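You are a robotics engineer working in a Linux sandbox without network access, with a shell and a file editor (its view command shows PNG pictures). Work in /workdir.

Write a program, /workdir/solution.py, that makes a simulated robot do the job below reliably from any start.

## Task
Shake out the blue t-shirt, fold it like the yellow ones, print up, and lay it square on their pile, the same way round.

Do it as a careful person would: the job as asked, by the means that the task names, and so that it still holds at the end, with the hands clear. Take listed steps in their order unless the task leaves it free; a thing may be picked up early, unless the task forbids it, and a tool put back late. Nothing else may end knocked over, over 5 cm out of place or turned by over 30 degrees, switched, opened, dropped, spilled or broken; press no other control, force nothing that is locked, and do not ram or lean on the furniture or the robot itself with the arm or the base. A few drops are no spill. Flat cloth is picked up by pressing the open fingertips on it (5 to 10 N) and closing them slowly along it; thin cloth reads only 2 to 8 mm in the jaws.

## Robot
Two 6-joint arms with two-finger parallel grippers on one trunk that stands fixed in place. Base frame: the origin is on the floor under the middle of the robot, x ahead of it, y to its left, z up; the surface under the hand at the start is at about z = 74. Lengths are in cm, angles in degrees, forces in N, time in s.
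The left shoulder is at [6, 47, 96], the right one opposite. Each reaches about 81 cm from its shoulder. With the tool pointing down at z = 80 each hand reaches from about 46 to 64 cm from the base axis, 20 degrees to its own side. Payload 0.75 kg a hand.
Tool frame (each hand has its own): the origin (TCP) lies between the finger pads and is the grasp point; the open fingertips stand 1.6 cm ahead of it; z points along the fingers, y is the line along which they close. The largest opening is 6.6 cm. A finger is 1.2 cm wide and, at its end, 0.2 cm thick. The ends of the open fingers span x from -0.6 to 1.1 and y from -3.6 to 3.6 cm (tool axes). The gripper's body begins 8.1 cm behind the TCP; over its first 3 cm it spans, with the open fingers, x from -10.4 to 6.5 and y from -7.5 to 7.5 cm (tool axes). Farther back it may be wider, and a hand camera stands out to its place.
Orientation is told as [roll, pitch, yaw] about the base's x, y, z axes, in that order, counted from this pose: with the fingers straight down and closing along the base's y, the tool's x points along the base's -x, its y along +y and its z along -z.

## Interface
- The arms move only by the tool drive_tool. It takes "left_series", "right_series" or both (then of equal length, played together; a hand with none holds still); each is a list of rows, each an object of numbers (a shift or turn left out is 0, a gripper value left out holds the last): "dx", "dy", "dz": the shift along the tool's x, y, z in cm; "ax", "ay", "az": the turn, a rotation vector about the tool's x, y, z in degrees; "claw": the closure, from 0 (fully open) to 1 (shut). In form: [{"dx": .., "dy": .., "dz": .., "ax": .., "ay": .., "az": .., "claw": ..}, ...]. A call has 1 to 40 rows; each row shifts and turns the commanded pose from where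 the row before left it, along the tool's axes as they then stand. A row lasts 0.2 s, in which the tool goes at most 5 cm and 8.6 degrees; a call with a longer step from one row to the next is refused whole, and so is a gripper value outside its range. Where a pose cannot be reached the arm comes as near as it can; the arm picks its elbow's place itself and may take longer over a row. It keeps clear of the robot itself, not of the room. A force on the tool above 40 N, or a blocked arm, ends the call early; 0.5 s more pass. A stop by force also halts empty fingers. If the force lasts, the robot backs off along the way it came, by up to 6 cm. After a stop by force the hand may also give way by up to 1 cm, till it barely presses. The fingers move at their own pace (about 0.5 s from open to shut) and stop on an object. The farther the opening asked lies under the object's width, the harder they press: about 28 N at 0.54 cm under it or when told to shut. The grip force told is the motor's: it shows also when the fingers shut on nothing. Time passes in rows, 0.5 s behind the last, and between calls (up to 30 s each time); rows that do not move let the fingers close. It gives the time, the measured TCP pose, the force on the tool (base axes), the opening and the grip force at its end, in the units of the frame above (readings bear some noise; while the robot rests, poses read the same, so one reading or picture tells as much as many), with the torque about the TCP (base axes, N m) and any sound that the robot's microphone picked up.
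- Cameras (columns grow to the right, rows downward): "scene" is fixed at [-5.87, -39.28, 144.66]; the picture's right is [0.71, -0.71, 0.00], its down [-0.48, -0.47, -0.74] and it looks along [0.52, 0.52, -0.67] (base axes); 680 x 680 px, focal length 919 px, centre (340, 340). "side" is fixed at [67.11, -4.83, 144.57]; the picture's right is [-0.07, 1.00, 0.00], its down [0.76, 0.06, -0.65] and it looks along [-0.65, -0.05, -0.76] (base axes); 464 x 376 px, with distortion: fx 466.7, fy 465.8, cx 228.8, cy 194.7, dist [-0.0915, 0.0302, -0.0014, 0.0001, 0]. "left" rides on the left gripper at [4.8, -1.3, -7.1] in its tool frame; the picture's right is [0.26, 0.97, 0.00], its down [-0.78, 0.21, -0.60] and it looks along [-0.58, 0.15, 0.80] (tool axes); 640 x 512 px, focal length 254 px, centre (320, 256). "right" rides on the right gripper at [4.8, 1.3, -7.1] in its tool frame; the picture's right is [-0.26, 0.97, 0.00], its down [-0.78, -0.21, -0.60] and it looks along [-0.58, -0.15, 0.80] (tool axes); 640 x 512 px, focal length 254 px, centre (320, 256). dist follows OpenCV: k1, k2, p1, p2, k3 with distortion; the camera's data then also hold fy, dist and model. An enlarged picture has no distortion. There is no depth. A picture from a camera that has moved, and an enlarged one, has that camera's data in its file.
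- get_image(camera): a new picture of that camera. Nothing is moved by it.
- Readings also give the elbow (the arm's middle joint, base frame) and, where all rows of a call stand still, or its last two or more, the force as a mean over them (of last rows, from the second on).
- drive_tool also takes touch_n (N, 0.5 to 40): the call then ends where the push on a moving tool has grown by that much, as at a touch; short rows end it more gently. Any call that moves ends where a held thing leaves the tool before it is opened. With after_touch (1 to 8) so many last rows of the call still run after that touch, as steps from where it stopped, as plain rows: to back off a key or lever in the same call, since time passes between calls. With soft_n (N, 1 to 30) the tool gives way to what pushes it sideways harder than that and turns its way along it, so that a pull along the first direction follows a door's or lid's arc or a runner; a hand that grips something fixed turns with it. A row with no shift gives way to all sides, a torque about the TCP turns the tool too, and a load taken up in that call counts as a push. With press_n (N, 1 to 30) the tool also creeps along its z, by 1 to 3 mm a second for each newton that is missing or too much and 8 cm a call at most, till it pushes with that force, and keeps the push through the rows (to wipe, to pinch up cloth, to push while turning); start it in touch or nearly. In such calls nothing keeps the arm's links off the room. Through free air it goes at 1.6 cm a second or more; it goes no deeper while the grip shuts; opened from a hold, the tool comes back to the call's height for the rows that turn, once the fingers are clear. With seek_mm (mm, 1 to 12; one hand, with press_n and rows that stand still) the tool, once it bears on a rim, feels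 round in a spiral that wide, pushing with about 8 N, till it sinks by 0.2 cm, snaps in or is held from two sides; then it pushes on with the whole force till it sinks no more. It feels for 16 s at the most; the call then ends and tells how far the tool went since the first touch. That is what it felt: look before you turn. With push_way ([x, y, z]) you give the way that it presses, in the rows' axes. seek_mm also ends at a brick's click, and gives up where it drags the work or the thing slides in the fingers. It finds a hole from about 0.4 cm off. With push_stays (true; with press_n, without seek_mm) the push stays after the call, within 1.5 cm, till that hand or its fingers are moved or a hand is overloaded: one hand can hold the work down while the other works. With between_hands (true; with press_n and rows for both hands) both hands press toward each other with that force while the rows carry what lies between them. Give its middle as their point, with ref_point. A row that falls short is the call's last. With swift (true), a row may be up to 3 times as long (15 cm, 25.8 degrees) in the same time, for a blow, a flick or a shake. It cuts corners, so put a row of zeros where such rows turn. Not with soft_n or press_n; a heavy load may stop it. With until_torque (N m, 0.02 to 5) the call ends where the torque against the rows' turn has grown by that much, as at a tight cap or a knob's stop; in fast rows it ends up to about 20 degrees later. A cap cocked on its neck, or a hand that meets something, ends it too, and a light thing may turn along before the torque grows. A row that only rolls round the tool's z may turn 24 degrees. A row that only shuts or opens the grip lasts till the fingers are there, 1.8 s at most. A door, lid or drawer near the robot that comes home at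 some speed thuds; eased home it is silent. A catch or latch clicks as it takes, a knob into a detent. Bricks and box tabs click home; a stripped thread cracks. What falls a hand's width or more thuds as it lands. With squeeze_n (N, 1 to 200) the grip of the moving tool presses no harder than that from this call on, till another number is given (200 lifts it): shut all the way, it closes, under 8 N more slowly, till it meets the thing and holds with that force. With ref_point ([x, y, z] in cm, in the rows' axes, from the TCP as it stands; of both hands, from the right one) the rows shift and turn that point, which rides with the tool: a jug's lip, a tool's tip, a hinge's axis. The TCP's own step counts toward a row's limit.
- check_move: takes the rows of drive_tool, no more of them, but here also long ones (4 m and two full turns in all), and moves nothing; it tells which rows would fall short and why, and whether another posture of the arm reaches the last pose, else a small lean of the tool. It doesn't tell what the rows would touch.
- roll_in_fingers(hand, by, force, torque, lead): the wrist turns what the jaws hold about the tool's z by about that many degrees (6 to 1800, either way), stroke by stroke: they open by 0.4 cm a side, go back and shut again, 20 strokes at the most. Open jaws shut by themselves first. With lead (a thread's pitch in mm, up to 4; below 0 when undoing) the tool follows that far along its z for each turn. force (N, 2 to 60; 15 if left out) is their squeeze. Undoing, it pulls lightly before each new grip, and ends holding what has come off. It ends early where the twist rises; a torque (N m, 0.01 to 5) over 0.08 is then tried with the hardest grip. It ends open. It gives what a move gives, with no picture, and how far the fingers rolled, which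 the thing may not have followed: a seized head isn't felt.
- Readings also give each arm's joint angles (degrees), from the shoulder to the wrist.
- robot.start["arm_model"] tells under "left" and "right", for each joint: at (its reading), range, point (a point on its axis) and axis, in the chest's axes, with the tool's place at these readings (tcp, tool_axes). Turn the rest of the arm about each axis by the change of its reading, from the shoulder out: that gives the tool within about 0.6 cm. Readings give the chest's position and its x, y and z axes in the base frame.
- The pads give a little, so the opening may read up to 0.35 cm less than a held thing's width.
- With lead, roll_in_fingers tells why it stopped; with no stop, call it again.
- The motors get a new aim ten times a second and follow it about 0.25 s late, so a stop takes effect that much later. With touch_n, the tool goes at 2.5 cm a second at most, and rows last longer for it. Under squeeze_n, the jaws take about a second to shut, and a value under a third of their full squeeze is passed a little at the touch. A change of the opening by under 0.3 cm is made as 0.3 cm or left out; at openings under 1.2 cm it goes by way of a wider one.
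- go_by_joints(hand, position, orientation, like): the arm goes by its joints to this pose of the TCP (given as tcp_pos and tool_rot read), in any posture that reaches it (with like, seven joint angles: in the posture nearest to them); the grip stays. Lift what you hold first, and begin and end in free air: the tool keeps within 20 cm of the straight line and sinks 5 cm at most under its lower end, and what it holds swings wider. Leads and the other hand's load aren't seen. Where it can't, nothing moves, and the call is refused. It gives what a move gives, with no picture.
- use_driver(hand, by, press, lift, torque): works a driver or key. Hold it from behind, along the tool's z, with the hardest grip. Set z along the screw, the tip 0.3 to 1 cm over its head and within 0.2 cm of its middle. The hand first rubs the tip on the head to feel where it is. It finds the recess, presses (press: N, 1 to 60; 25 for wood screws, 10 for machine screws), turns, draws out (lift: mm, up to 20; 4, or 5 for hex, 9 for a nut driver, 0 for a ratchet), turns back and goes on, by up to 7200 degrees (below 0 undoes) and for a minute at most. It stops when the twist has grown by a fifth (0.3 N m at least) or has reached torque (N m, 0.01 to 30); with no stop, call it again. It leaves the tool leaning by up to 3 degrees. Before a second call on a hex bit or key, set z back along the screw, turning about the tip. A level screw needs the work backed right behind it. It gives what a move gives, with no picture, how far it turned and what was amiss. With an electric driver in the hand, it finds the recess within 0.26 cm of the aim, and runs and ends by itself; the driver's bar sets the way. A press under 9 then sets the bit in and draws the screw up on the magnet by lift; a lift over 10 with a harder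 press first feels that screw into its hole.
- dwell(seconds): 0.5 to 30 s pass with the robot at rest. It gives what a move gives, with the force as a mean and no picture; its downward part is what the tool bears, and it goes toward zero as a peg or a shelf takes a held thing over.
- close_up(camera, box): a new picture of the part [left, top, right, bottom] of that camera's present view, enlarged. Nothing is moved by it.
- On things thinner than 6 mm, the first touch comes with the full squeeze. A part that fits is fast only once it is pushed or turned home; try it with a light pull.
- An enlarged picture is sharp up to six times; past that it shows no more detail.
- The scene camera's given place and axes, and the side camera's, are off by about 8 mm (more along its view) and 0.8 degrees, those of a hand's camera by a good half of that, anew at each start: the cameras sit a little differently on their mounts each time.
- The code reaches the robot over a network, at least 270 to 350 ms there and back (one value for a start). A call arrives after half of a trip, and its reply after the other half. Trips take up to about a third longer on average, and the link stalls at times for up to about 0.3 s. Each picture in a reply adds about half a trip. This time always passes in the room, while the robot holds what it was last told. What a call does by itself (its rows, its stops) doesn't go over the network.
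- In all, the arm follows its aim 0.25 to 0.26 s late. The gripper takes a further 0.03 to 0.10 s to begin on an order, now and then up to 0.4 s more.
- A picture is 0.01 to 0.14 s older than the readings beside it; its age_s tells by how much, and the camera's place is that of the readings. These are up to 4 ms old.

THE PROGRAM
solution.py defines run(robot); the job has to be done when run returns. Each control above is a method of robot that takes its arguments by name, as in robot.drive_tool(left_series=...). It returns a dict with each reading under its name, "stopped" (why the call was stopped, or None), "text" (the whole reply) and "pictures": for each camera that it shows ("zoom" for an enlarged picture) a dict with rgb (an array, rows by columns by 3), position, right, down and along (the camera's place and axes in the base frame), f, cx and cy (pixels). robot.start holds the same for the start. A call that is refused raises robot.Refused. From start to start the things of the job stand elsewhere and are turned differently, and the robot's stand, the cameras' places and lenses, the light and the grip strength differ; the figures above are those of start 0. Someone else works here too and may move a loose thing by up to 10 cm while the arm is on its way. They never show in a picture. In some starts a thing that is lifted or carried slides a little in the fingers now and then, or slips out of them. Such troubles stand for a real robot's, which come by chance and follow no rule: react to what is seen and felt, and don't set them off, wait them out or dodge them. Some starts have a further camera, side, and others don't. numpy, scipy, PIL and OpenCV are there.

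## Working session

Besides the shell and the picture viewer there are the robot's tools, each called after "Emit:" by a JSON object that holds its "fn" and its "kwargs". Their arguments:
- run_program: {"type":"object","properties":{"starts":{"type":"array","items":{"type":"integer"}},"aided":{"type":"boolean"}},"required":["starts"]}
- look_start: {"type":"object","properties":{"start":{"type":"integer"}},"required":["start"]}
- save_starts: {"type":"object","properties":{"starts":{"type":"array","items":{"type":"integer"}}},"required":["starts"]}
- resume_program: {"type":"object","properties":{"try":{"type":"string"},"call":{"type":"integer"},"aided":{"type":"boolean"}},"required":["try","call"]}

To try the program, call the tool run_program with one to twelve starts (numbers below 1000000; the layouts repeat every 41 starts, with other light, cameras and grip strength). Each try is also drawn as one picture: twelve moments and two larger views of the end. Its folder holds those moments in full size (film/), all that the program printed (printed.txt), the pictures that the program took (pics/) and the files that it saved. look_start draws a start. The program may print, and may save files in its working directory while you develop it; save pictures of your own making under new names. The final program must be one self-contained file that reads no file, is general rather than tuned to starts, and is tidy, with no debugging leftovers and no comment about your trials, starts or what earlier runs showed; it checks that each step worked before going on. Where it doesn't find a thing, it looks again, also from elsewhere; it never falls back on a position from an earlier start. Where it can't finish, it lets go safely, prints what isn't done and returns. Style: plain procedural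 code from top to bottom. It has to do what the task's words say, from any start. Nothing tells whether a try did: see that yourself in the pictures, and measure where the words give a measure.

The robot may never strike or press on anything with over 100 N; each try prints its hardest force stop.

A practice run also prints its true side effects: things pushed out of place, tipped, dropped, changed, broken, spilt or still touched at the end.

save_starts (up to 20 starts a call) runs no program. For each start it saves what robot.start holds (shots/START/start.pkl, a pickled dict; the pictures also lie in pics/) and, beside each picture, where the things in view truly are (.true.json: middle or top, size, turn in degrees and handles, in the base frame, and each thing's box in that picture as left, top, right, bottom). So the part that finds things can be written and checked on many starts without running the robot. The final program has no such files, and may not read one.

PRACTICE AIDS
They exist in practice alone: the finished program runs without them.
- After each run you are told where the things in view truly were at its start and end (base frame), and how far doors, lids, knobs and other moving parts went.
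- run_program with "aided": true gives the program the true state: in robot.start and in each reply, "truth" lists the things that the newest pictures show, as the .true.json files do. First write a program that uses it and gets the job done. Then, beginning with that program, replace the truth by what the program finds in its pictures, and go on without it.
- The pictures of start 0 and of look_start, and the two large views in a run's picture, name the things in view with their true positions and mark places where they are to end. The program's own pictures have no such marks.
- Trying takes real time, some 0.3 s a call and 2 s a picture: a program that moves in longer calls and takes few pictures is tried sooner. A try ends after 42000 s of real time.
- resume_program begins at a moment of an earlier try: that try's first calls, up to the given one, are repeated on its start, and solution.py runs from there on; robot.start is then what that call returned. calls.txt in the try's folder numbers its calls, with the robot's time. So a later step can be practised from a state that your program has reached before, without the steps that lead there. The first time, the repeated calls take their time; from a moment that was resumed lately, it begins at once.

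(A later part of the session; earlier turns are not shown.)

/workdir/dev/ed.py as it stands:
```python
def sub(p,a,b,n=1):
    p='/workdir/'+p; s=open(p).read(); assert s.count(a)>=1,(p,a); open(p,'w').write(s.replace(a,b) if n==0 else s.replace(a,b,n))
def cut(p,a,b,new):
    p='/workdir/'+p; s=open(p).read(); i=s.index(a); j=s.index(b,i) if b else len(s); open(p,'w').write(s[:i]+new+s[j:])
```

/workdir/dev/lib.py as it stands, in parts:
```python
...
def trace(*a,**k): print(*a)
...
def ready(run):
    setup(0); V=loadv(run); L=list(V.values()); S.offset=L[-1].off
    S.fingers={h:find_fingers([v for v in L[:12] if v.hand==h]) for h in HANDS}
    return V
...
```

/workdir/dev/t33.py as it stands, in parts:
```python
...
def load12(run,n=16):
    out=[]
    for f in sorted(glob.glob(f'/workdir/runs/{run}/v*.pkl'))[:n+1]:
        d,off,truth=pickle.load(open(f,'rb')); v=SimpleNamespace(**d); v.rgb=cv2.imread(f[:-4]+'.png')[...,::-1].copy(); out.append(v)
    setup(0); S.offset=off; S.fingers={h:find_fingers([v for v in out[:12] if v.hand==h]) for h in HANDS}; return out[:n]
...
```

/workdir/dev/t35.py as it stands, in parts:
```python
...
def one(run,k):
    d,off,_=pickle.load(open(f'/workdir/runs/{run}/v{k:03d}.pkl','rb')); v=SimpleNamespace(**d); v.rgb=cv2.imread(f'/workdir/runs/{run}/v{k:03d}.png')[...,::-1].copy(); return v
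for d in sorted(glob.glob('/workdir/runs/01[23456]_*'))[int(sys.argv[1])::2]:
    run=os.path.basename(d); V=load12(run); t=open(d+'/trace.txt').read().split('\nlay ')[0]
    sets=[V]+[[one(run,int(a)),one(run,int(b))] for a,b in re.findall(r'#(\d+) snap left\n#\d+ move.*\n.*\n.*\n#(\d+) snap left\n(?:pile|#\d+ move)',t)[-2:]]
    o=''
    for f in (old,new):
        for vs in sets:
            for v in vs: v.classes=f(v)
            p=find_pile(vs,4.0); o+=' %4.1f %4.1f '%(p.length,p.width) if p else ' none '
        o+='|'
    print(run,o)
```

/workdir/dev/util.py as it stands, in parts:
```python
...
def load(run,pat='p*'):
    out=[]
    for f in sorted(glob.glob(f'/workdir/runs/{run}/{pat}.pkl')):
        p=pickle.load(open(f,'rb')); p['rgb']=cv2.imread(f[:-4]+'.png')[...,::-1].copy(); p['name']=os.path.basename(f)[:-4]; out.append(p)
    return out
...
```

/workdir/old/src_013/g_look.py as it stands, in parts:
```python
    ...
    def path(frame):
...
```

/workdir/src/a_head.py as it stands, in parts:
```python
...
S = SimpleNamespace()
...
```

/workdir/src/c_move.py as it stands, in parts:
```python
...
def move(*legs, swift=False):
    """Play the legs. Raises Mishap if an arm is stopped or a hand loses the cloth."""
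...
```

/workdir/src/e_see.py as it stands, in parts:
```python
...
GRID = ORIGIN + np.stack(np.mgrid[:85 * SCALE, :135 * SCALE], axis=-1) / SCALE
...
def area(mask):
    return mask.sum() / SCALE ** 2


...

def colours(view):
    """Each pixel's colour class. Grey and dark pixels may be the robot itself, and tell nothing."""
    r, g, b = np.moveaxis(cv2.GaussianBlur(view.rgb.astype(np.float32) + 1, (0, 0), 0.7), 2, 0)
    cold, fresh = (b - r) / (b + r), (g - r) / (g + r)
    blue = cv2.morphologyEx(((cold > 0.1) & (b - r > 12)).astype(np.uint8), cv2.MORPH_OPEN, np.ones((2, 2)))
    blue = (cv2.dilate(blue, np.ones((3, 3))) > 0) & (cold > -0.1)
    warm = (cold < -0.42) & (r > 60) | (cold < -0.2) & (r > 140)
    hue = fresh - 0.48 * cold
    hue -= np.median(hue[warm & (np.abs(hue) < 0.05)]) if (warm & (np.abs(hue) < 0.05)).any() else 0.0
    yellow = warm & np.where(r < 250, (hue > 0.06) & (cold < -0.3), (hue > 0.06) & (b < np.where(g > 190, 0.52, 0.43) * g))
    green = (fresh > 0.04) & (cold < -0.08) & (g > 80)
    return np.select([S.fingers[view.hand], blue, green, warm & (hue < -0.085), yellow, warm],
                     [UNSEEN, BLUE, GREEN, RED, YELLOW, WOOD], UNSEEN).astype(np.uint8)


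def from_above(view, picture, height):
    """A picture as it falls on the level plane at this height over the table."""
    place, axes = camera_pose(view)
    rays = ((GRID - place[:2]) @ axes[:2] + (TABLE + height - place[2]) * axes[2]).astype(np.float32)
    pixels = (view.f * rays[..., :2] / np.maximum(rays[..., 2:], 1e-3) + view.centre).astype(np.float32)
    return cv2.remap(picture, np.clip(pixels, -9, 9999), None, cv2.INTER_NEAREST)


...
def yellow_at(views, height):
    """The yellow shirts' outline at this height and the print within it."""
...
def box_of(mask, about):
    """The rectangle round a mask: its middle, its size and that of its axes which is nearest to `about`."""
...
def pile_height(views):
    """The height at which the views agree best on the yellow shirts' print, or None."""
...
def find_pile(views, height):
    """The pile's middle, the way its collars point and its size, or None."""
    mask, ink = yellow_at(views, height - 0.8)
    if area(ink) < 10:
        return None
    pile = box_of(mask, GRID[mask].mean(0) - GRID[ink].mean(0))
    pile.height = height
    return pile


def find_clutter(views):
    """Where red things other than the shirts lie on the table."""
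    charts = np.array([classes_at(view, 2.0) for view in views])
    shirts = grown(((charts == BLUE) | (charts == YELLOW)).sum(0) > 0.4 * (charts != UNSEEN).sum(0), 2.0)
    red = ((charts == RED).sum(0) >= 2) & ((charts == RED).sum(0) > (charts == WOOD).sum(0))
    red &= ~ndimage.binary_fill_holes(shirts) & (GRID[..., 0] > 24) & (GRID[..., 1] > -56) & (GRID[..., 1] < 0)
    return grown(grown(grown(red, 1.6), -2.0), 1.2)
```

```bash
cd /workdir/dev; cat > t45.py <<'E'
from lib import *
V=ready('018_start20')
# sample colours: (view, x, y) in the 480x384 picture
pts={103:dict(red=(258,130),yel=(225,70),wood=(300,40),woodb=(170,15),floor=(200,280)),115:dict(red=(232,115),yel=(200,50),yelb=(215,55),wood=(250,170),woodb=(92,80),floor=(200,300)),
129:dict(red=(237,115),yel=(175,150),yelb=(190,105),wood=(270,200),woodb=(180,215),woodb2=(20,255),redblue=(80,40))}
for k,d in pts.items():
    im=cv2.GaussianBlur(V[k].rgb.astype(np.float32)+1,(0,0),1.5)
    for n,(x,y) in d.items():
        r,g,b=im[int(y*4/3),int(x*4/3)]; cold=(b-r)/(b+r); fresh=(g-r)/(g+r)
        print(k,n,int(r),int(g),int(b),'cold %.2f fresh %.2f hue %.3f'%(cold,fresh,fresh-.48*cold))
    r,g,b=np.moveaxis(im,2,0); cold=(b-r)/(b+r); fresh=(g-r)/(g+r); hue=fresh-.48*cold;warm = (cold < -0.42) & (r > 60) | (cold < -0.2) & (r > 140)
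    print('  median',np.median(hue[warm&(abs(hue)<.05)]))
print(V[129].truth)
E
python3 t45.py
```

```text
103 red 255 146 106 cold -0.41 fresh -0.27 hue -0.072
103 yel 255 254 116 cold -0.38 fresh -0.00 hue 0.178
103 wood 255 181 100 cold -0.43 fresh -0.17 hue 0.040
103 woodb 255 198 96 cold -0.45 fresh -0.13 hue 0.089
103 floor 246 180 136 cold -0.29 fresh -0.15 hue -0.016
  median -0.001190871
115 red 255 150 111 cold -0.39 fresh -0.26 hue -0.069
115 yel 255 255 128 cold -0.33 fresh -0.00 hue 0.160
115 yelb 255 255 127 cold -0.33 fresh 0.00 hue 0.161
115 wood 253 152 71 cold -0.56 fresh -0.25 hue 0.022
115 woodb 255 197 100 cold -0.43 fresh -0.13 hue 0.080
115 floor 249 164 113 cold -0.37 fresh -0.21 hue -0.027
  median -0.0010392666
129 red 255 154 113 cold -0.39 fresh -0.25 hue -0.063
129 yel 93 72 61 cold -0.20 fresh -0.12 hue -0.026
129 yelb 254 255 124 cold -0.34 fresh 0.00 hue 0.166
129 wood 255 199 111 cold -0.39 fresh -0.12 hue 0.066
129 woodb 254 210 107 cold -0.40 fresh -0.10 hue 0.099
129 woodb2 255 206 107 cold -0.41 fresh -0.10 hue 0.090
129 redblue 255 156 142 cold -0.28 fresh -0.24 hue -0.103
  median 0.00649637
[{'name': 'blue t-shirt', 'centre': [48.8, 0.4, 74.9], 'corners': [[26.1, 8.6, 75.0], [25.3, -7.0, 74.2], [66.7, -9.1, 74.8], [67.0, 8.2, 75.4]], 'top_z': 77.2, 'own_corners': [[26.9, 1.4, 74.1], [27.1, -0.8, 75.3], [58.6, -8.4, 74.1], [60.5, 8.0, 74.1]], 'lies_open': 0.5, 'neck': [68.3, -1.4, 74.2]}, {'name': 'folded yellow t-shirt', 'centre': [44.8, 21.1, 77.1], 'size': [18.9, 22.9, 2.1], 'yaw': -97.0, 'tilt': 0, 'foot_top_z': [76.1, 78.2]}, {'name': 'folded yellow t-shirt', 'centre': [46.3, 20.3, 75.0], 'size': [18.9, 22.9, 2.1], 'yaw': -97.0, 'tilt': 0, 'foot_top_z': [73.8, 76.2]}, {'name': 'checked napkin', 'centre': [40.2, -43.4, 76.5], 'corners':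 [[36.1, -32.9, 76.1], [34.6, -52.5, 76.0], [40.0, -54.7, 77.2], [43.7, -34.9, 77.1]], 'top_z': 81.3, 'own_corners': [[38.0, -43.2, 75.2], [38.1, -31.9, 74.4], [40.0, -54.7, 77.2], [36.7, -49.5, 74.0]], 'lies_open': 0.19}]
```

```bash
cd /workdir/dev; python3 t43.py 018 | cut -c1-200; cat t43.py | head -40; ls ../runs/018_*/i*_down_* | sed 's/.*runs.//' | tr '\n' ' '
```

```text
_start0 [9/11 18.6] | base 12/3 18.9
start10 [6/11 18.8] | base 9/3 19.6 | fast 9/2 20.1 | trail 9/3 21.1 | yawp 11/2 20.3
start11 [6/12 18.9] | base 11/6 21.1
start13 [5/14 18.0] | base 12/4 20.0 | trail 13/4 22.0 | fast 11/4 20.6 | flaps 12/3 20.4 | relift 13/3 21.2 | arc 13/2 21.2 | twist 11/0 19.0 | s15 14/0 21.6
start14 [3/16 18.3] | base 7/3 19.0 | flaps 8/4 19.5 | fast 8/4 19.6 | trail 8/5 20.0 | yawp 8/5 20.0
start20 [2/16 17.3] | base 9/0 19.4 | base 9/-0 19.5 | s03half 9/1 19.6
start21 [3/6 18.1] | base 7/0 20.6 | s03half 6/-2 20.7 | base 6/-2 20.2 | tdrag45 8/-3 22.2 | tdraglow 7/-2 22.6 | tbase 6/-1 23.1 | s12relift 5/-3 21.8
start29 [7/16 18.3] | base 13/8 18.4
_start3 [6/15 18.0] | base 10/3 19.5 | tbase 12/3 20.7 | s12relift 8/3 20.8
start34 [7/12 18.4] | base 11/4 18.7 | s15 11/4 20.5 | twist 7/1 18.9 | arc 11/3 20.0 | relift 9/3 20.8 | flaps 9/2 20.9 | fast 9/1 20.1 | trail 11/1 22.3 | yawp 12/1 21.6
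start36 [1/14 15.0] | base 8/2 18.9 | fast 7/3 19.1 | flaps 8/4 19.4 | relift 9/4 20.1 | arc 9/2 20.4 | twist 6/2 20.2 | s15 8/2 20.5 | s03end 8/0 20.3 | s12early 8/-0 20.1 | s12half 5/1 18.5 | s12rel
_start9 [5/10 17.8] | base 10/6 20.0 | twist 11/5 20.0 | s15 10/5 20.9
name n | hanging: hem gap, sleeve gap, width, sep | down: hem gap, sleeve gap, width, top
flat       12 [ 0.   0.   0.   0.   5.  12.9 18.  76.7] [2.2 3.  1. ]
up         12 [ 9.1  3.9 18.2  0.1  0.   0.   0.   0. ] [0. 0. 0.]
base1      12 [ 6.6  3.  17.3 -0.2 10.   3.5 19.5 82.2] [1.8 2.1 0.8]
fast       5 [ 7.7  2.7 18.1 -1.1  8.9  2.9 19.9 82.4] [1.5 1.1 0.5]
trail      4 [ 8.6  3.2 20.4 -0.8 10.3  3.3 21.4 82.4] [1.8 1.2 0.9]
yawp       3 [ 7.8  2.6 19.4 -0.8 10.3  2.4 20.7 82.2] [1.5 1.6 0.7]
flaps      4 [ 7.7  2.8 18.4 -0.9  9.3  3.1 20.1 82.4] [1.9 0.8 0.6]
relift     3 [ 7.6  2.6 18.2 -1.1 10.3  3.3 20.7 82.4] [1.9 0.4 0.5]
arc        3 [ 8.4  1.9 18.6 -0.7 11.   2.3 20.5 82.5] [1.8 0.3 0.5]
twist      4 [ 4.9  1.1 16.8  0.2  8.7  1.9 19.5 82.4] [2.1 1.7 0.6]
s15        4 [ 9.1  2.4 18.9  0.2 10.7  3.  20.9 82.3] [2.1 2.  0.4]
base       2 [ 6.2 -0.6 18.5  0.3  7.6 -1.1 19.9 82.2] [1.2 1.1 0.3]
s03half    2 [ 4.5  0.4 17.7  0.1  7.3 -0.4 20.1 82.2] [1.5 1.5 0.5]
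tdrag45    1 [ 3.2 -1.1 19.2  0.3  7.7 -2.5 22.2 78.8] [0. 0. 0.]
tdraglow   1 [ 3.  -0.7 19.7  1.   7.  -2.4 22.6 78.9] [0. 0. 0.]
tbase      2 [ 8.2  0.5 20.3  0.1  9.4  1.2 21.9 79.1] [3.1 2.3 1.2]
s12relift  3 [ 3.8  1.  14.8 -0.6  6.   0.4 20.7 82.1] [1.6 2.2 1. ]
s03end     1 [ 6.3  1.4 17.8  0.7  7.9  0.3 20.3 82.1] [0. 0. 0.]
s12early   1 [ 4.6  0.8 17.1  1.4  7.6 -0.4 20.1 82.6] [0. 0. 0.]
s12half    1 [ 5.1 -0.1 17.1  0.1  5.   1.1 18.5 83. ] [0. 0. 0.]
free       1 [ 0.   0.   0.   0.   4.8  1.5 19.4 82.5] [0. 0. 0.]
import json,glob,sys,numpy as np,collections
np.set_printoptions(precision=1,suppress=True,linewidth=200)
R=collections.defaultdict(list)
for d in sorted(glob.glob(f'/workdir/runs/{sys.argv[1]}_*')):
    L=[json.loads(l[4:]) for l in open(d+'/trace.txt') if l.startswith('cyc ')]; row=[]; g={}
    for c in L:
        if not c['own']: continue
        up=np.array(c['up']); A=np.array([[up[0],up[1],0],[-up[1],up[0],0],[0,0,1]]); f=lambda p:(np.array(p)-[*c['middle'],74])@A.T
        o=f(c['own']); k=f(c['corners']); hem=o[0,1]-o[1,1]; sl=o[3,1]-o[2,1]; W=np.ptp(k[:,1]); sep=o[2:,0].mean()-o[:2,0].mean()
        if c['phase'] in('hang','up'): g=(hem,sl,W,sep)
        if c['phase']=='down': row.append('%s %.0f/%.0f %.1f'%(c['name'],hem,sl,W)); R[c['name']+'1'*(len(row)==2)].append([*g,hem,sl,W,c['top']])
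        elif c['phase'] in('flat','free'): row.append('[%.0f/%.0f %.1f]'%(hem,sl,W)); R[c['phase']].append([0,0,0,0,hem,sl,W,c['top']])
        elif c['phase']=='up': R['up'].append([*g,0,0,0,0])
    print(d[-7:],' | '.join(row))
print('name n | hanging: hem gap, sleeve gap, width, sep | down: hem gap, sleeve gap, width, top')
for k,v in R.items(): print('%-10s'%k,len(v),np.mean(v,0),np.std(v,0)[4:7])
018_start0/i135_down_base_side.jpg 018_start10/i136_down_base_side.jpg 018_start10/i142_down_fast_side.jpg 018_start10/i146_down_trail_side.jpg 018_start10/i150_down_yawp_side.jpg 018_start11/i132_down_base_side.jpg 018_start13/i132_down_base_side.jpg 018_start13/i138_down_trail_side.jpg 018_start13/i142_down_fast_side.jpg 018_start13/i147_down_flaps_side.jpg 018_start13/i151_down_relift_side.jpg 018_start13/i155_down_arc_side.jpg 018_start13/i161_down_twist_side.jpg 018_start13/i165_down_s15_side.jpg 018_start14/i132_down_base_side.jpg 018_start14/i139_down_flaps_side.jpg 018_start14/i143_down_fast_side.jpg 018_start14/i147_down_trail_side.jpg 018_start14/i151_down_yawp_side.jpg 018_start20/i150_down_base_side.jpg 018_start20/i156_down_base_side.jpg 018_start20/i160_down_s03half_side.jpg 018_start21/i126_down_base_side.jpg 018_start21/i132_down_s03half_side.jpg 018_start21/i136_down_base_side.jpg 018_start21/i140_down_tdrag45_side.jpg 018_start21/i144_down_tdraglow_side.jpg 018_start21/i148_down_tbase_side.jpg 018_start21/i152_down_s12relift_side.jpg 018_start29/i126_down_base_side.jpg 018_start3/i137_down_base_side.jpg 018_start3/i143_down_tbase_side.jpg 018_start3/i147_down_s12relift_side.jpg 018_start34/i132_down_base_side.jpg 018_start34/i138_down_s15_side.jpg 018_start34/i144_down_twist_side.jpg 018_start34/i148_down_arc_side.jpg 018_start34/i152_down_relift_side.jpg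 018_start34/i157_down_flaps_side.jpg 018_start34/i161_down_fast_side.jpg 018_start34/i165_down_trail_side.jpg 018_start34/i169_down_yawp_side.jpg 018_start36/i137_down_base_side.jpg 018_start36/i143_down_fast_side.jpg 018_start36/i148_down_flaps_side.jpg 018_start36/i152_down_relift_side.jpg 018_start36/i156_down_arc_side.jpg 018_start36/i162_down_twist_side.jpg 018_start36/i166_down_s15_side.jpg 018_start36/i170_down_s03end_side.jpg 018_start36/i174_down_s12early_side.jpg 018_start36/i180_down_s12half_side.jpg 018_start36/i184_down_s12relift_side.jpg 018_start9/i132_down_base_side.jpg 018_start9/i138_down_twist_side.jpg 018_start9/i142_down_s15_side.jpg 
```

```bash
cd /workdir/dev; cat > t46.py <<'E'
import glob,cv2,numpy as np,sys
fs=[f for p in sys.argv[1:] for f in sorted(glob.glob('/workdir/runs/'+p))]
ims=[]
for f in fs:
    im=cv2.resize(cv2.imread(f),(400,400)); cv2.putText(im,f.split('runs/')[1][9:-4],(3,14),0,.45,(255,255,255),1); ims.append(im)
while len(ims)%5: ims.append(ims[0]*0)
cv2.imwrite('/workdir/v/a.jpg',np.vstack([np.hstack(ims[i:i+5]) for i in range(0,len(ims),5)]))
print(len(fs))
E
python3 t46.py '018_start36/i*_down_[bts]*' '018_start36/i*hang_[ts]*side*' '018_start13/i*down_[bt][aw]*' '018_start13/i*hang_[bt][aw]*side*' '018_start34/i*down_[bt][aw]*' '018_start9/i*down_[bt][aw]*'
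```

```text
17
```

View /workdir/v/a.jpg

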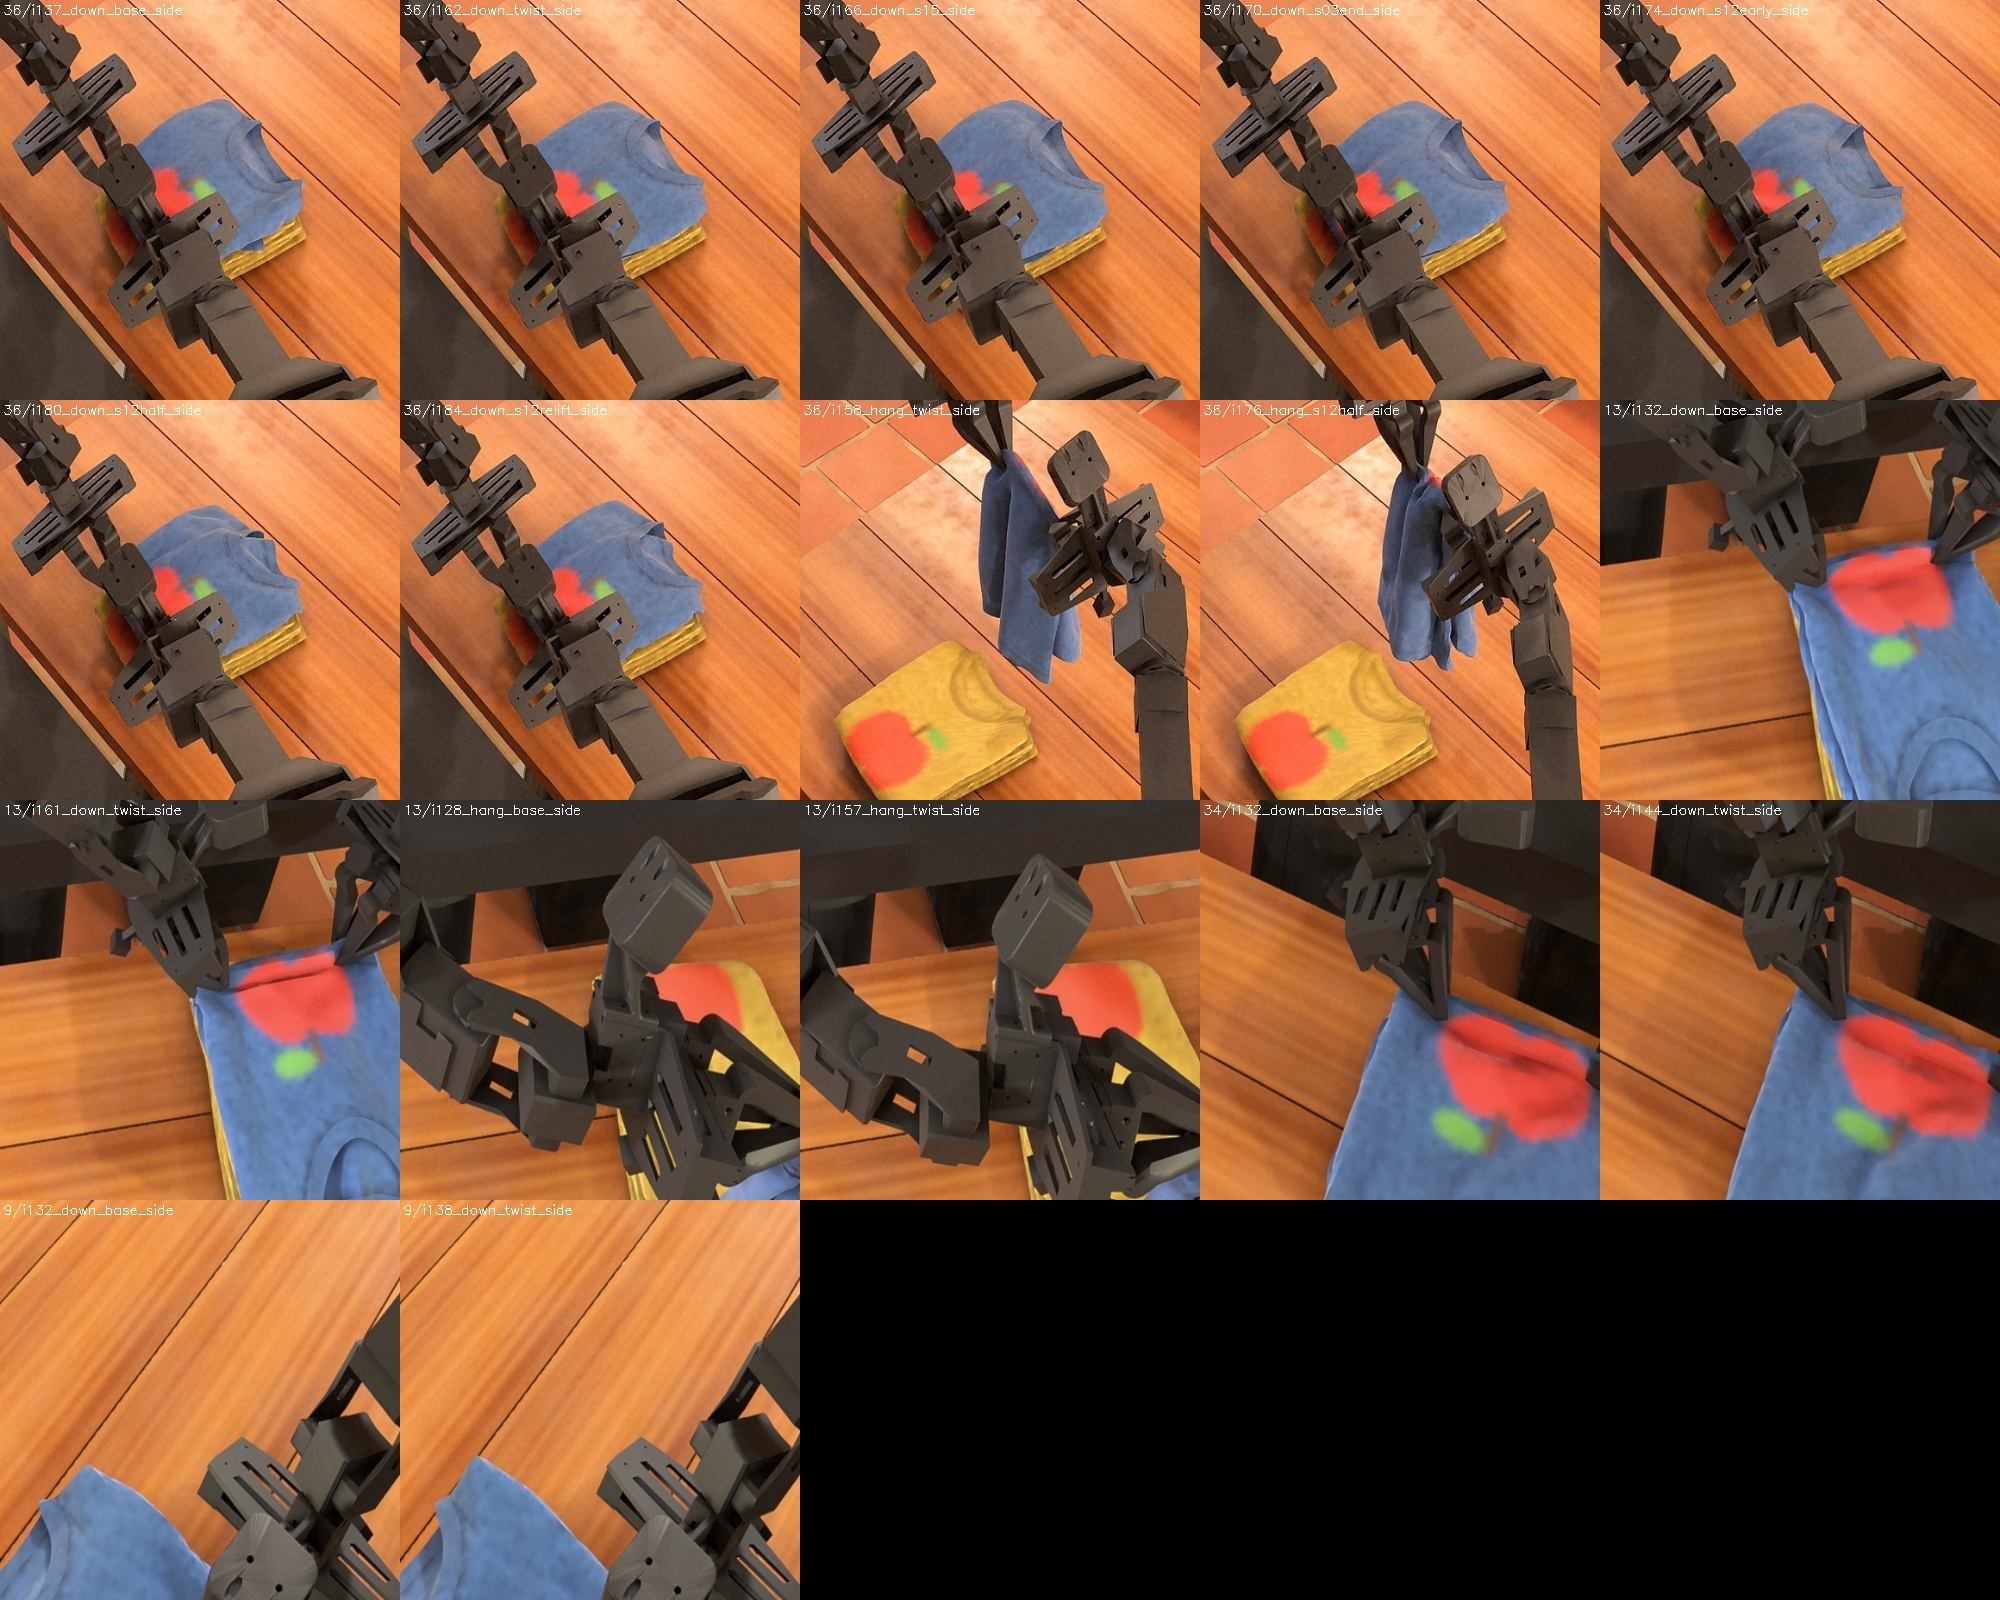

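```bash
cd /workdir; for r in 018_start13 018_start34; do grep -E "^(pinch|lay )" runs/$r/trace.txt | tail -2 | cut -c1-200; awk '/^lay /{f=1} f' runs/$r/trace.txt | grep -E "^(#.*move|      [lr] |cyc)" | cut -c1-110 | head -20; done; awk '/^lay /{f=1} f' runs/018_start34/trace.txt | grep -E "^(#.*move|      [lr] |cyc)" | cut -c1-110 | sed -n 27,42p
```

```text
pinch [(array([45.9,  4.6]), 91, 21), (array([46.1, -4.6]), 91, 39)]
lay 21.01 23.01 -1.16
#124 move 13  real 3238 t 267.6 
      l goal [ 45.9   6.  104. ] err [-0.3 -0.4 -1. ] tilt 20 F [-9.3, 6.0, -5.0] w 0.67
      r goal [ 46.1  -6.4 105.7] err [-0.   0.4 -3. ] tilt 38 F [-1.6, 0.6, -3.2] w 0.84
cyc {"name": "first", "phase": "up", "own": [[45.5, 5.4, 83.3], [45.6, -5.7, 82.1], [44.0, -1.6, 86.9], [44.5,
#127 move 11  real 3410 t 272.0 
      l goal [ 54.1  26.6 103. ] err [-0.2 -0.7 -0.7] tilt 21 F [-10.2, 1.5, -4.1] w 0.67
      r goal [ 53.1  13.6 103. ] err [-0.5  0.5 -1.8] tilt 81 F [-8.0, -5.3, 1.4] w 0.82
cyc {"name": "base", "phase": "hang", "own": [[52.7, 25.6, 82.5], [52.0, 17.0, 81.9], [51.5, 20.0, 87.5], [51.
#130 move 13  real 3644 t 276.8 
      l goal [33.7 27.4 83.9] err [-0.3 -0.1 -0.7] tilt 24 F [4.2, -8.3, -3.2] w 0.66
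      r goal [33.2 14.9 85. ] err [-0.6  0.  -2.6] tilt 39 F [6.8, 14.6, -2.0] w 0.80
#131 move 4  real 3767 t 278.4 
      l goal [30.7 27.5 81.2] err [ 0.2 -0.2  0.4] tilt 26 F [1.3, -4.4, 1.1] w 0.67
      r goal [30.2 15.  82.3] err [ 0.6 -0.1 -1.3] tilt 41 F [7.4, 12.2, 2.9] w 0.83
cyc {"name": "base", "phase": "down", "own": [[47.9, 26.5, 78.7], [48.8, 14.0, 79.0], [42.7, 19.6, 79.5], [43.
#133 move 17  real 4022 t 283.4 
      l goal [ 53.   26.6 102.6] err [-0.3 -0.3 -0.7] tilt 47 F [-7.0, -0.3, -0.5] w 0.65
      r goal [ 52.5  13.9 103.3] err [-0.1  0.3 -1.6] tilt 70 F [-4.3, -5.4, 0.6] w 0.77
cyc {"name": "trail", "phase": "hang", "own": [[55.0, 25.2, 82.3], [55.2, 14.8, 81.6], [53.5, 19.3, 87.7], [54
#136 move 12  real 4184 t 287.8 
pinch [(array([46.1,  4.8]), 90, 21), (array([46. , -4.4]), 90, 39)]
lay 21.09 22.59 -0.36
#124 move 13  real 3307 t 261.1 
      l goal [ 46.1   6.2 104.1] err [ 0.  -0.5 -0.6] tilt 21 F [-10.6, 8.2, -6.5] w 0.65
      r goal [ 46.   -6.2 105.8] err [ 0.   0.3 -2.9] tilt 37 F [-0.8, 1.1, -2.5] w 0.70
cyc {"name": "first", "phase": "up", "own": [[43.1, 5.5, 84.6], [45.1, -5.8, 82.2], [44.0, 2.3, 88.1], [44.3, 
#127 move 11  real 3457 t 265.3 
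      l goal [ 53.8  26.8 103.1] err [-0.2 -0.5 -0.5] tilt 21 F [-10.5, 0.5, -4.2] w 0.65
      r goal [ 52.8  13.8 103.1] err [-0.6  0.5 -1.5] tilt 80 F [-6.5, -5.4, 1.4] w 0.69
cyc {"name": "base", "phase": "hang", "own": [[51.1, 26.0, 83.5], [53.9, 19.7, 81.9], [51.6, 23.5, 88.4], [52.
#130 move 13  real 3659 t 269.7 
      l goal [33.9 27.8 83.9] err [-0.2 -0.3 -1. ] tilt 24 F [4.7, -6.1, -3.3] w 0.64
      r goal [33.3 15.3 85. ] err [-0.2 -0.3 -2.9] tilt 39 F [4.7, 14.0, -1.7] w 0.69
#131 move 4  real 3764 t 271.4 
      l goal [30.9 28.  81.2] err [ 0.4 -0.1  0.1] tilt 26 F [2.6, -2.4, 2.2] w 0.65
      r goal [30.3 15.5 82.3] err [ 1.1  0.1 -1.2] tilt 41 F [4.4, 7.3, 4.8] w 0.73
cyc {"name": "base", "phase": "down", "own": [[45.5, 26.7, 80.1], [48.8, 15.2, 78.8], [43.0, 23.5, 79.9], [43.
#133 move 12  real 3978 t 275.3 
      l goal [ 53.9  27.5 103.1] err [-0.1 -0.6 -0.6] tilt 21 F [-11.6, -0.8, -3.2] w 0.64
      r goal [ 52.8  13.2 103.2] err [-0.4  0.8 -1.4] tilt 79 F [-7.0, -3.9, 2.2] w 0.68
cyc {"name": "s15", "phase": "hang", "own": [[52.0, 26.6, 83.1], [52.2, 17.4, 81.3], [53.6, 23.5, 88.1], [53.3
#136 move 13  real 4126 t 279.7 
#139 move 15  real 4395 t 286.0 
      l goal [ 53.9  27.5 102.6] err [-0.1 -0.4 -0.8] tilt 51 F [-9.6, -2.1, -2.0] w 0.64
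      r goal [ 52.8  13.8 103.1] err [ 0.   0.3 -1.4] tilt 82 F [-6.3, -4.0, 1.9] w 0.68
cyc {"name": "twist", "phase": "hang", "own": [[49.4, 22.5, 83.8], [52.2, 18.0, 81.3], [50.3, 22.7, 88.2], [53
#142 move 13  real 4555 t 290.6 
      l goal [33.9 27.8 83.9] err [ 0.1 -0.  -1. ] tilt 25 F [5.8, -5.3, -4.2] w 0.64
      r goal [33.3 15.3 85. ] err [ 0.1 -0.2 -3.1] tilt 39 F [4.7, 10.7, -1.7] w 0.68
#143 move 4  real 4631 t 292.3 
      l goal [30.9 28.  81.2] err [0.5 0.1 0. ] tilt 26 F [2.8, -2.5, 2.0] w 0.64
      r goal [30.3 15.5 82.3] err [ 1.1 -0.1 -1.1] tilt 41 F [7.6, 10.0, 4.1] w 0.72
cyc {"name": "twist", "phase": "down", "own": [[46.5, 24.1, 80.1], [49.2, 16.6, 78.7], [43.4, 24.3, 79.9], [44
#145 move 12  real 4781 t 296.1 
      l goal [ 53.8  26.8 103.1] err [-0.1 -0.1 -0.6] tilt 21 F [-10.1, 1.5, -4.3] w 0.64
      r goal [ 52.8  13.8 103. ] err [ 0.1  0.4 -1.6] tilt 83 F [-7.2, -7.4, 2.0] w 0.67
cyc {"name": "arc", "phase": "hang", "own": [[52.1, 26.5, 82.8], [53.3, 18.2, 81.1], [51.9, 23.9, 87.8], [53.2
#146 move 17  real 4910 t 300.5 
```

```bash
cd /workdir; for d in runs/018_*; do echo "$d $(grep -E '^variant' $d/trace.txt | cut -c20-150)"; grep -E "^(MISHAP|lay |reach)" $d/trace.txt | cut -c1-120 | tr '\n' '|'; grep -c '"down"' $d/trace.txt; done; grep -h MISHAP runs/01[4567]_*/trace.txt | sort | uniq -c | sort -rn | head; cat dev/mock.py | head -80
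```

```text
runs/018_start0 'base', 's03half', 's12half', 's12early', 's03end', 's15', 'twist', 'arc', 'relift', 'flaps', 's03half']}
reach (array([ 1.  , -0.04]), np.float64(21.192971100963145)) 13.01 10.40|lay 21.19 21.19 1.11|MISHAP the right hand cannot reach [ 52.  18. 107.]|1
runs/018_start10 'base', 'fast', 'trail', 'yawp', 'yawm', 's12relift', 'tbase', 'tdraglow', 'tdrag45', 'base', 's12early']}
reach (array([ 0.99, -0.12]), np.float64(23.035883800757226)) 10.99 9.00|lay 21.04 23.04 -6.04|MISHAP the right hand cannot reach [ 54.  14. 107.]|4
runs/018_start11 'base', 's12relift', 'tbase', 'tdraglow', 'tdrag45', 'base', 's03half', 's12half', 's12early', 's03end', 's12relift']}
reach (array([ 1.  , -0.05]), np.float64(22.623313637844962)) 12.29 9.80|lay 21.12 22.62 -1.49|MISHAP the right hand cannot reach [ 53.  18. 107.]|1
runs/018_start13 'base', 'trail', 'fast', 'flaps', 'relift', 'arc', 'twist', 's15', 's03end', 's12early', 's12relift']}
reach (array([ 1.  , -0.04]), np.float64(23.009569878152877)) 11.75 8.80|lay 21.01 23.01 -1.16|MISHAP the right hand cannot reach [ 54.  16. 107.]|8
runs/018_start14 'base', 'flaps', 'fast', 'trail', 'yawp', 'yawm', 's12relift', 'tbase', 'tdraglow', 'tdrag45', 's12relift']}
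reach (array([ 1.  , -0.01]), np.float64(20.929958735331414)) 12.23 10.05|lay 20.93 20.93 0.24|MISHAP the right hand cannot reach [ 52.  16. 107.]|5
runs/018_start20 'base', 'base', 's03half', 's12half', 's12early', 's03end', 's15', 'twist', 'arc', 'relift', 's03half']}
reach (array([ 0.99, -0.1 ]), np.float64(23.221282044582193)) 11.25 9.20|lay 21.22 23.22 -2.87|MISHAP the right hand cannot reach [ 54.  16. 107.]|3
runs/018_start21 'base', 's03half', 'base', 'tdrag45', 'tdraglow', 'tbase', 's12relift', 'yawm', 'yawp', 'trail', 's12early']}
reach (array([ 0.99, -0.13]), np.float64(23.090340545066237)) 10.04 8.20|lay 21.09 23.09 -5.18|MISHAP the right hand cannot reach [ 54.  13. 107.]|7
runs/018_start29 'base', 's12half', 's03half', 'base', 'tdrag45', 'tdraglow', 'tbase', 's12relift', 'yawm', 'yawp', 's03half']}
reach (array([ 0.99, -0.14]), np.float64(23.328370707260742)) 10.22 8.40|lay 21.33 23.33 -7.56|MISHAP the right hand cannot reach [ 56.  15. 107.]|1
runs/018_start3 'base', 'tbase', 's12relift', 'yawm', 'yawp', 'trail', 'fast', 'flaps', 'relift', 'arc', 's03half']}
reach (array([ 0.99, -0.13]), np.float64(23.23120146189469)) 10.25 8.40|lay 21.23 23.23 -3.77|MISHAP the right hand cannot reach [ 54.  13. 107.]|3
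runs/018_start34 'base', 's15', 'twist', 'arc', 'relift', 'flaps', 'fast', 'trail', 'yawp', 'yawm', 's12early']}
reach (array([ 1.  , -0.05]), np.float64(22.59111031779619)) 11.99 9.60|lay 21.09 22.59 -0.36|MISHAP the right hand cannot reach [ 53.  15. 107.]|9
runs/018_start36 'base', 'fast', 'flaps', 'relift', 'arc', 'twist', 's15', 's03end', 's12early', 's12half', 's12relift']}
reach (array([ 0.99, -0.15]), np.float64(22.982778906951143)) 9.08 7.40|lay 20.98 22.98 -5.57|11
runs/018_start9 'base', 'twist', 's15', 's03end', 's12early', 's12half', 's03half', 'base', 'tdrag45', 'tdraglow', 's12early']}
reach (array([ 0.99, -0.13]), np.float64(23.370509657995957)) 11.87 9.60|lay 21.37 23.37 -3.37|MISHAP the right hand cannot reach [ 54.  16. 107.]|3
     13 MISHAP the shirt has been moved
      7 MISHAP the pinch missed
      3 MISHAP an arm fell short
      2 MISHAP the left hand cannot reach [ 55. -12. 118.]
      2 MISHAP the left hand cannot reach [ 31. -26. 122.]
      2 MISHAP the cloth slipped out
      1 MISHAP the pile of yellow shirts is not to be seen
      1 MISHAP the left hand cannot reach [38. 12. 80.]
      1 MISHAP the left hand cannot reach [ 70.  10. 122.]
      1 MISHAP the left hand cannot reach [ 32. -23. 122.]
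"""Kinematic stand-in for the robot: checks limits and that the code runs."""
import sys, os, pickle, json, glob, numpy as np, importlib.util
N=[]; SH=float(os.environ.get('SH',2.0))
def note(*a):
    if a not in N: N.append(a)
def cloud(mod,h,p,f):
    B=mod.BODY; B=np.vstack([B,(B[:,None]+B).reshape(-1,3)[::3]/2,[[0,0,0]]]); pts=mod.joint_axes(h,mod.inverse(h,p,f))[1]
    ring=[a*f[:,0]+b*f[:,1] for a,b in((4,0),(-4,0),(0,4),(0,-4))]
    arm=[p-f[:,2]*z+r for z in (12,16,20,24) for r in ring]+[pts[2]+t*(pts[3]-pts[2])+4*np.array(r) for t in np.arange(0,1.01,.15) for r in((1,0,0),(-1,0,0),(0,1,0),(0,-1,0),(0,0,1),(0,0,-1))]
    return np.vstack([p+B@f.T,arm])
def make(mod,s):
    st=pickle.load(open(f'/workdir/shots/{s}/start.pkl','rb')); th=[]
    for f in glob.glob(f'/workdir/shots/{s}/pics/*true.json'): th+=json.load(open(f))['things']
    st['truth']=th
    class Rb:
        class Refused(Exception): pass
        start=st; t=0
        P={h:(np.array(st[h+'_tcp_pos']),mod.tool_axes(st[h+'_tool_rot'])) for h in mod.HANDS}; W={h:6.6 for h in mod.HANDS}
        def rd(self):
            r=dict(st); r['time_s']=self.t; r['stopped']=None; r['text']=''
            for h,(p,f) in self.P.items():
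                r[h+'_tcp_pos']=p.round(2).tolist(); r[h+'_tool_rot']=mod.Rotation.from_matrix(f@mod.TOOL_DOWN).as_euler('xyz',degrees=True).tolist(); r[h+'_grip_width']=max(self.W[h],.4)
            return r
        def drive_tool(self,swift=False,**k):
            m=3 if swift else 1
            n=len(k.get('left_series') or k.get('right_series')); assert n<=40; worst=99
            for i in range(n):
                for h in mod.HANDS:
                    if not k.get(h+'_series'): continue
                    r=k[h+'_series'][i]; p,f=self.P[h]; d=np.array([r['dx'],r['dy'],r['dz']]); a=np.array([r['ax'],r['ay'],r['az']])
                    assert np.linalg.norm(d)<=5*m and np.linalg.norm(a)<=8.6*m,r
                    q0=mod.inverse(h,p,f); self.P[h]=(p+f@d,f@mod.turn(a)); self.W[h]=6.6*(1-r['claw']); q=mod.inverse(h,*self.P[h])
                    if abs(q-q0).max()>25*m: note('JUMP',sys._getframe(2).f_code.co_name,h)
                    if getattr(mod.S,'pile',None) is not None and not mod.body_clear(self.P[h][0]+[0,0,.6],self.P[h][1]) and sys._getframe(2).f_code.co_name!='slide_pile': note('TOUCH',sys._getframe(2).f_code.co_name,h,*(self.P[h][0].round().tolist() if os.environ.get('WHERE') else ()))
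                d=np.linalg.norm(cloud(mod,'left',*self.P['left'])[:,None]-cloud(mod,'right',*self.P['right']),axis=2).min()
                if d<worst: worst=d; at=[self.P[h][0].round() for h in mod.HANDS]
            if worst<4.5: note('NEAR',sys._getframe(2).f_code.co_name,round(worst))
            self.t+=.2*n+.85
            return self.rd()
        def go_by_joints(self,hand,position,orientation,like): self.P[hand]=(np.array(position),mod.tool_axes(orientation)); return self.rd()
        def get_image(self,camera): self.t+=.5; return {'pictures':{camera:st['pictures'][camera]}}
        def check_move(self,**k): return {'text':''}
        def dwell(self,seconds): return self.rd()
    return Rb()

def poly(mod,pts,ink=None):
    import cv2
    m=np.zeros(mod.GRID.shape[:2],np.uint8); cv2.fillPoly(m,[((np.array(pts)-mod.ORIGIN)*mod.SCALE)[:,::-1].round().astype(np.int32)],1)
    return mod.shape_of(m>0,m<0 if ink is None else np.linalg.norm(mod.GRID-ink,axis=2)<5)
def stub(mod,st):
    S=mod.S; th={t['name']+('U' if t.get('foot_top_z',[0,0])[1]>77 else ''):t for t in st['truth']}
    p=th.get('folded yellow t-shirtU') or dict(centre=[45.5,38.2],yaw=-85); up=mod.heading(p['yaw']+90); c=np.array(p['centre'][:2])
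    mod.calibrate=lambda v:setattr(S,'fingers',{}) or True
    mod.pile_height=lambda v:4.0
    mod.find_pile=lambda v,h:mod.SimpleNamespace(middle=S.pile.middle if S.pile else c,up=S.pile.up if S.pile else up,height=4.0,length=22.2,width=18.6)
    n=th['checked napkin']; ne=max(q[1] for q in n['corners']+n['own_corners'])
    mod.find_clutter=lambda v:(mod.GRID[...,1]<ne)&(mod.GRID[...,1]>-56)&(abs(mod.GRID[...,0]-n['centre'][0])<5)
    mod.show=lambda *a,**k:np.zeros((4,4,3),np.uint8); mod.has_moved=lambda *a:False; mod.creasing=lambda *a:0.02
    own=np.array(th['blue t-shirt']['own_corners'])[:,:2]; Q=mod.turn(mod.UP*(mod.bearing(own[3]-own[2])-mod.bearing([-4.1,20.1])))[:2,:2]
    heap=[own[2]+Q@(np.array(q)-[38.1,-20.7]) for q in [(38.3,-23),(46.2,-19),(44,-11),(43,-2),(36,-0.5),(33.2,1.9),(29,-1.6),(27.5,-8),(32,-19),(36,-18)]]
    half=[(0,16.1),(25.5,16.1),(25.5,19.8),(31,20),(38.3,13),(43.5,5),(42,0)]; full=half+[(u,-v) for u,v in half[-2::-1]]; m=mod.LANE_Y
    s1=[(92-x,y) for x,y in [(62,m+16),(39,m+16),(36,m+20),(33,m+19),(28,m+20),(34,m+10),(36,m),(34,m-10),(28,m-21),(38,m-16),(62,m-16)]]
    flat=[(24.7+u,m+v) for u,v in full]
    ST={'heap':lambda:(heap,None),'s1':lambda:(s1,(53,m)),'flat':lambda:(flat,(50.1,m)),'down':lambda:(flat,None),
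        'far':lambda:([(62-u*.85,m+v) for u,v in full],(40,m)),'fardown':lambda:([(62-u*.85,m+v) for u,v in full],None),
        'side':lambda:([(44+v,3-u*.75) for u,v in full],None),'rope':lambda:([(33,9),(36,11),(50,2),(59,-8),(54,-15),(46,-9)],None),
        'half':lambda:([(24.7+u,m+4.5+min(v,7.3)) for u,v in full],(50.1,m+4.5)),'strip':lambda:([(24.7+u,m+SH+np.clip(v,-8.2,8.2)) for u,v in full],(50.1,m+SH)),
        'top':lambda:(mod.corners_of(S.pile)[[0,1,3,2]],S.pile.middle-5.5*S.pile.up),'wide':lambda:(S.pile.middle+(mod.corners_of(S.pile)[[0,1,3,2]]-S.pile.middle)*1.17,S.pile.middle-5.5*S.pile.up)}
    seq=os.environ.get('SEQ','heap s1 flat half strip top').split()
    mod.find_shirt=lambda v,h:poly(mod,*ST[seq[0]]())
    lg=mod.let_go
    def let_go(*a):
        if len(seq)>1 and sys._getframe(1).f_code.co_name!='clear_hands': seq.pop(0)
        lg(*a)
    mod.let_go=let_go
if __name__=='__main__':
    for s in map(int,sys.argv[1:]):
        d=f'/tmp/mock_start{s}'; os.system(f'rm -rf {d}'); os.makedirs(d); os.chdir(d)
        sp=importlib.util.spec_from_file_location('sol','/workdir/solution.py'); mod=importlib.util.module_from_spec(sp); sp.loader.exec_module(mod)
        r=make(mod,s%41); stub(mod,r.start); mod.run(r); print('  ',s,round(r.t),*N); N.clear()
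```

```bash
cd /workdir; cp -r src old/src_018; cat dev/t33.py | head -20; PYTHONPATH=/workdir/dev python3 - <<'E'
from ed import *
sub('src/e_see.py','''    green = (fresh > 0.04) & (cold < -0.08) & (g > 80)
    return np.select([S.fingers[view.hand], blue, green, warm & (hue < -0.085), yellow, warm],
''','''    green = (fresh > 0.04) & (cold < -0.08) & (g > 80)
    red = warm & ((hue < -0.085) | (r > 250) & (g < 200) & (g - b < 48))
    return np.select([S.fingers[view.hand], blue, green, red, yellow, warm],
''')
sub('src/e_see.py','''    """Each pixel's colour class. Grey and dark pixels may be the robot itself, and tell nothing."""''',
'''    """Each pixel's colour class. Grey and dark pixels may be the robot itself, and tell nothing.
    Where red is overexposed, green and blue decide."""''')
sub('src/e_see.py','''    mask, ink = yellow_at(views, height - 0.8)
    if area(ink) < 10:
        return None
    pile = box_of(mask, GRID[mask].mean(0) - GRID[ink].mean(0))
''','''    mask, ink = yellow_at(views, height - 0.8)
    if area(mask) < 150 or area(ink) < 10 and not S.pile:
        return None
    pile = box_of(mask, S.pile.up if area(ink) < 10 else GRID[mask].mean(0) - GRID[ink].mean(0))
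''')
E
cat > dev/t47.py <<'E'
# old against new colours: survey (pile, clutter), close views of the pile, ink on the last seen shirt
from t33 import *
import lib
new=lib.colours; g=dict(vars(lib)); src=open('/workdir/old/src_018/e_see.py').read(); exec(src[src.index('def colours'):src.index('def from_above')],g); old=g['colours']
def one(run,k):
    d,off,_=pickle.load(open(f'/workdir/runs/{run}/v{k:03d}.pkl','rb')); v=SimpleNamespace(**d); v.rgb=cv2.imread(f'/workdir/runs/{run}/v{k:03d}.png')[...,::-1].copy(); return v
for d in sorted(glob.glob('/workdir/runs/01[345678]_*'))[int(sys.argv[1])::2]:
    run=os.path.basename(d); V=load12(run); t=open(d+'/trace.txt').read().split('\nlay ')[0]; S.pile=None
    sat=np.mean([(v.rgb[...,0]>250).mean() for v in V])
    sets=[V]+[[one(run,int(a)),one(run,int(b))] for a,b in re.findall(r'#(\d+) snap left\n#\d+ move.*\n.*\n.*\n(?:.*own.*\n)?#(\d+) snap left\n(?:pile|#\d+ move)',t)[-2:]]
    o=[]
    for f in (old,new):
        s=''
        for vs in sets:
            for v in vs: v.classes=f(v)
            p=find_pile(vs,4.0); s+=' %4.1f %4.1f i%2.0f'%(p.length,p.width,area(yellow_at(vs,3.2)[1])) if p else ' none '
        c=find_clutter(V); s+=' c %.0f %.0f h %s'%(GRID[c][:,1].max() if c.any() else -50,area(c),pile_height(V)); o.append(s)
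    print(run,'sat %.2f'%sat,o[0],'|',o[1] if o[0]!=o[1] else '=',flush=True)
E
cd dev; (python3 t47.py 0 > /tmp/a0.txt 2>&1 & python3 t47.py 1 > /tmp/a1.txt 2>&1; wait); cat /tmp/a0.txt /tmp/a1.txt | sort -k3 | cut -c1-170
```

```text
# hue of wood, yellow and red over all saved lights, sampled by place
from lib import *
import lib
lib.trace=lambda *a,**k:None
def load12(run,n=16):
    out=[]
    for f in sorted(glob.glob(f'/workdir/runs/{run}/v*.pkl'))[:n+1]:
        d,off,truth=pickle.load(open(f,'rb')); v=SimpleNamespace(**d); v.rgb=cv2.imread(f[:-4]+'.png')[...,::-1].copy(); out.append(v)
    setup(0); S.offset=off; S.fingers={h:find_fingers([v for v in out[:12] if v.hand==h]) for h in HANDS}; return out[:n]
if __name__=='__main__':
  R=[]
  for d in sorted(glob.glob('/workdir/runs/01[23456]_*')):
    run=os.path.basename(d); V=load12(run); P=[l for l in open(d+'/trace.txt') if l.startswith('pile')][0]; p=[float(x) for x in re.findall(r'-?\d+\.?\d*',P)]
    u=(GRID-p[:2])@heading(p[2]); w=(GRID-p[:2])@heading(p[2]+90)
    Y=(u>1)&(u<9)&(abs(w)<7.5); RD=np.hypot(u+5.5,w)<2.5; W=(GRID[...,0]>54)&(GRID[...,0]<72)&(abs(GRID[...,1])<30)
    for h in HANDS:
        A={k:[] for k in 'ywr'}; med=[]
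        for v in V:
            if v.hand!=h: continue
            r,g,b=np.moveaxis(cv2.GaussianBlur(v.rgb.astype(np.float32)+1,(0,0),0.7),2,0); cold,fresh=(b-r)/(b+r),(g-r)/(g+r); hue=fresh-0.48*cold
Still running in the background as job /tmp/bash_jobs.1000/963e1f796237 (pid 10043).
```

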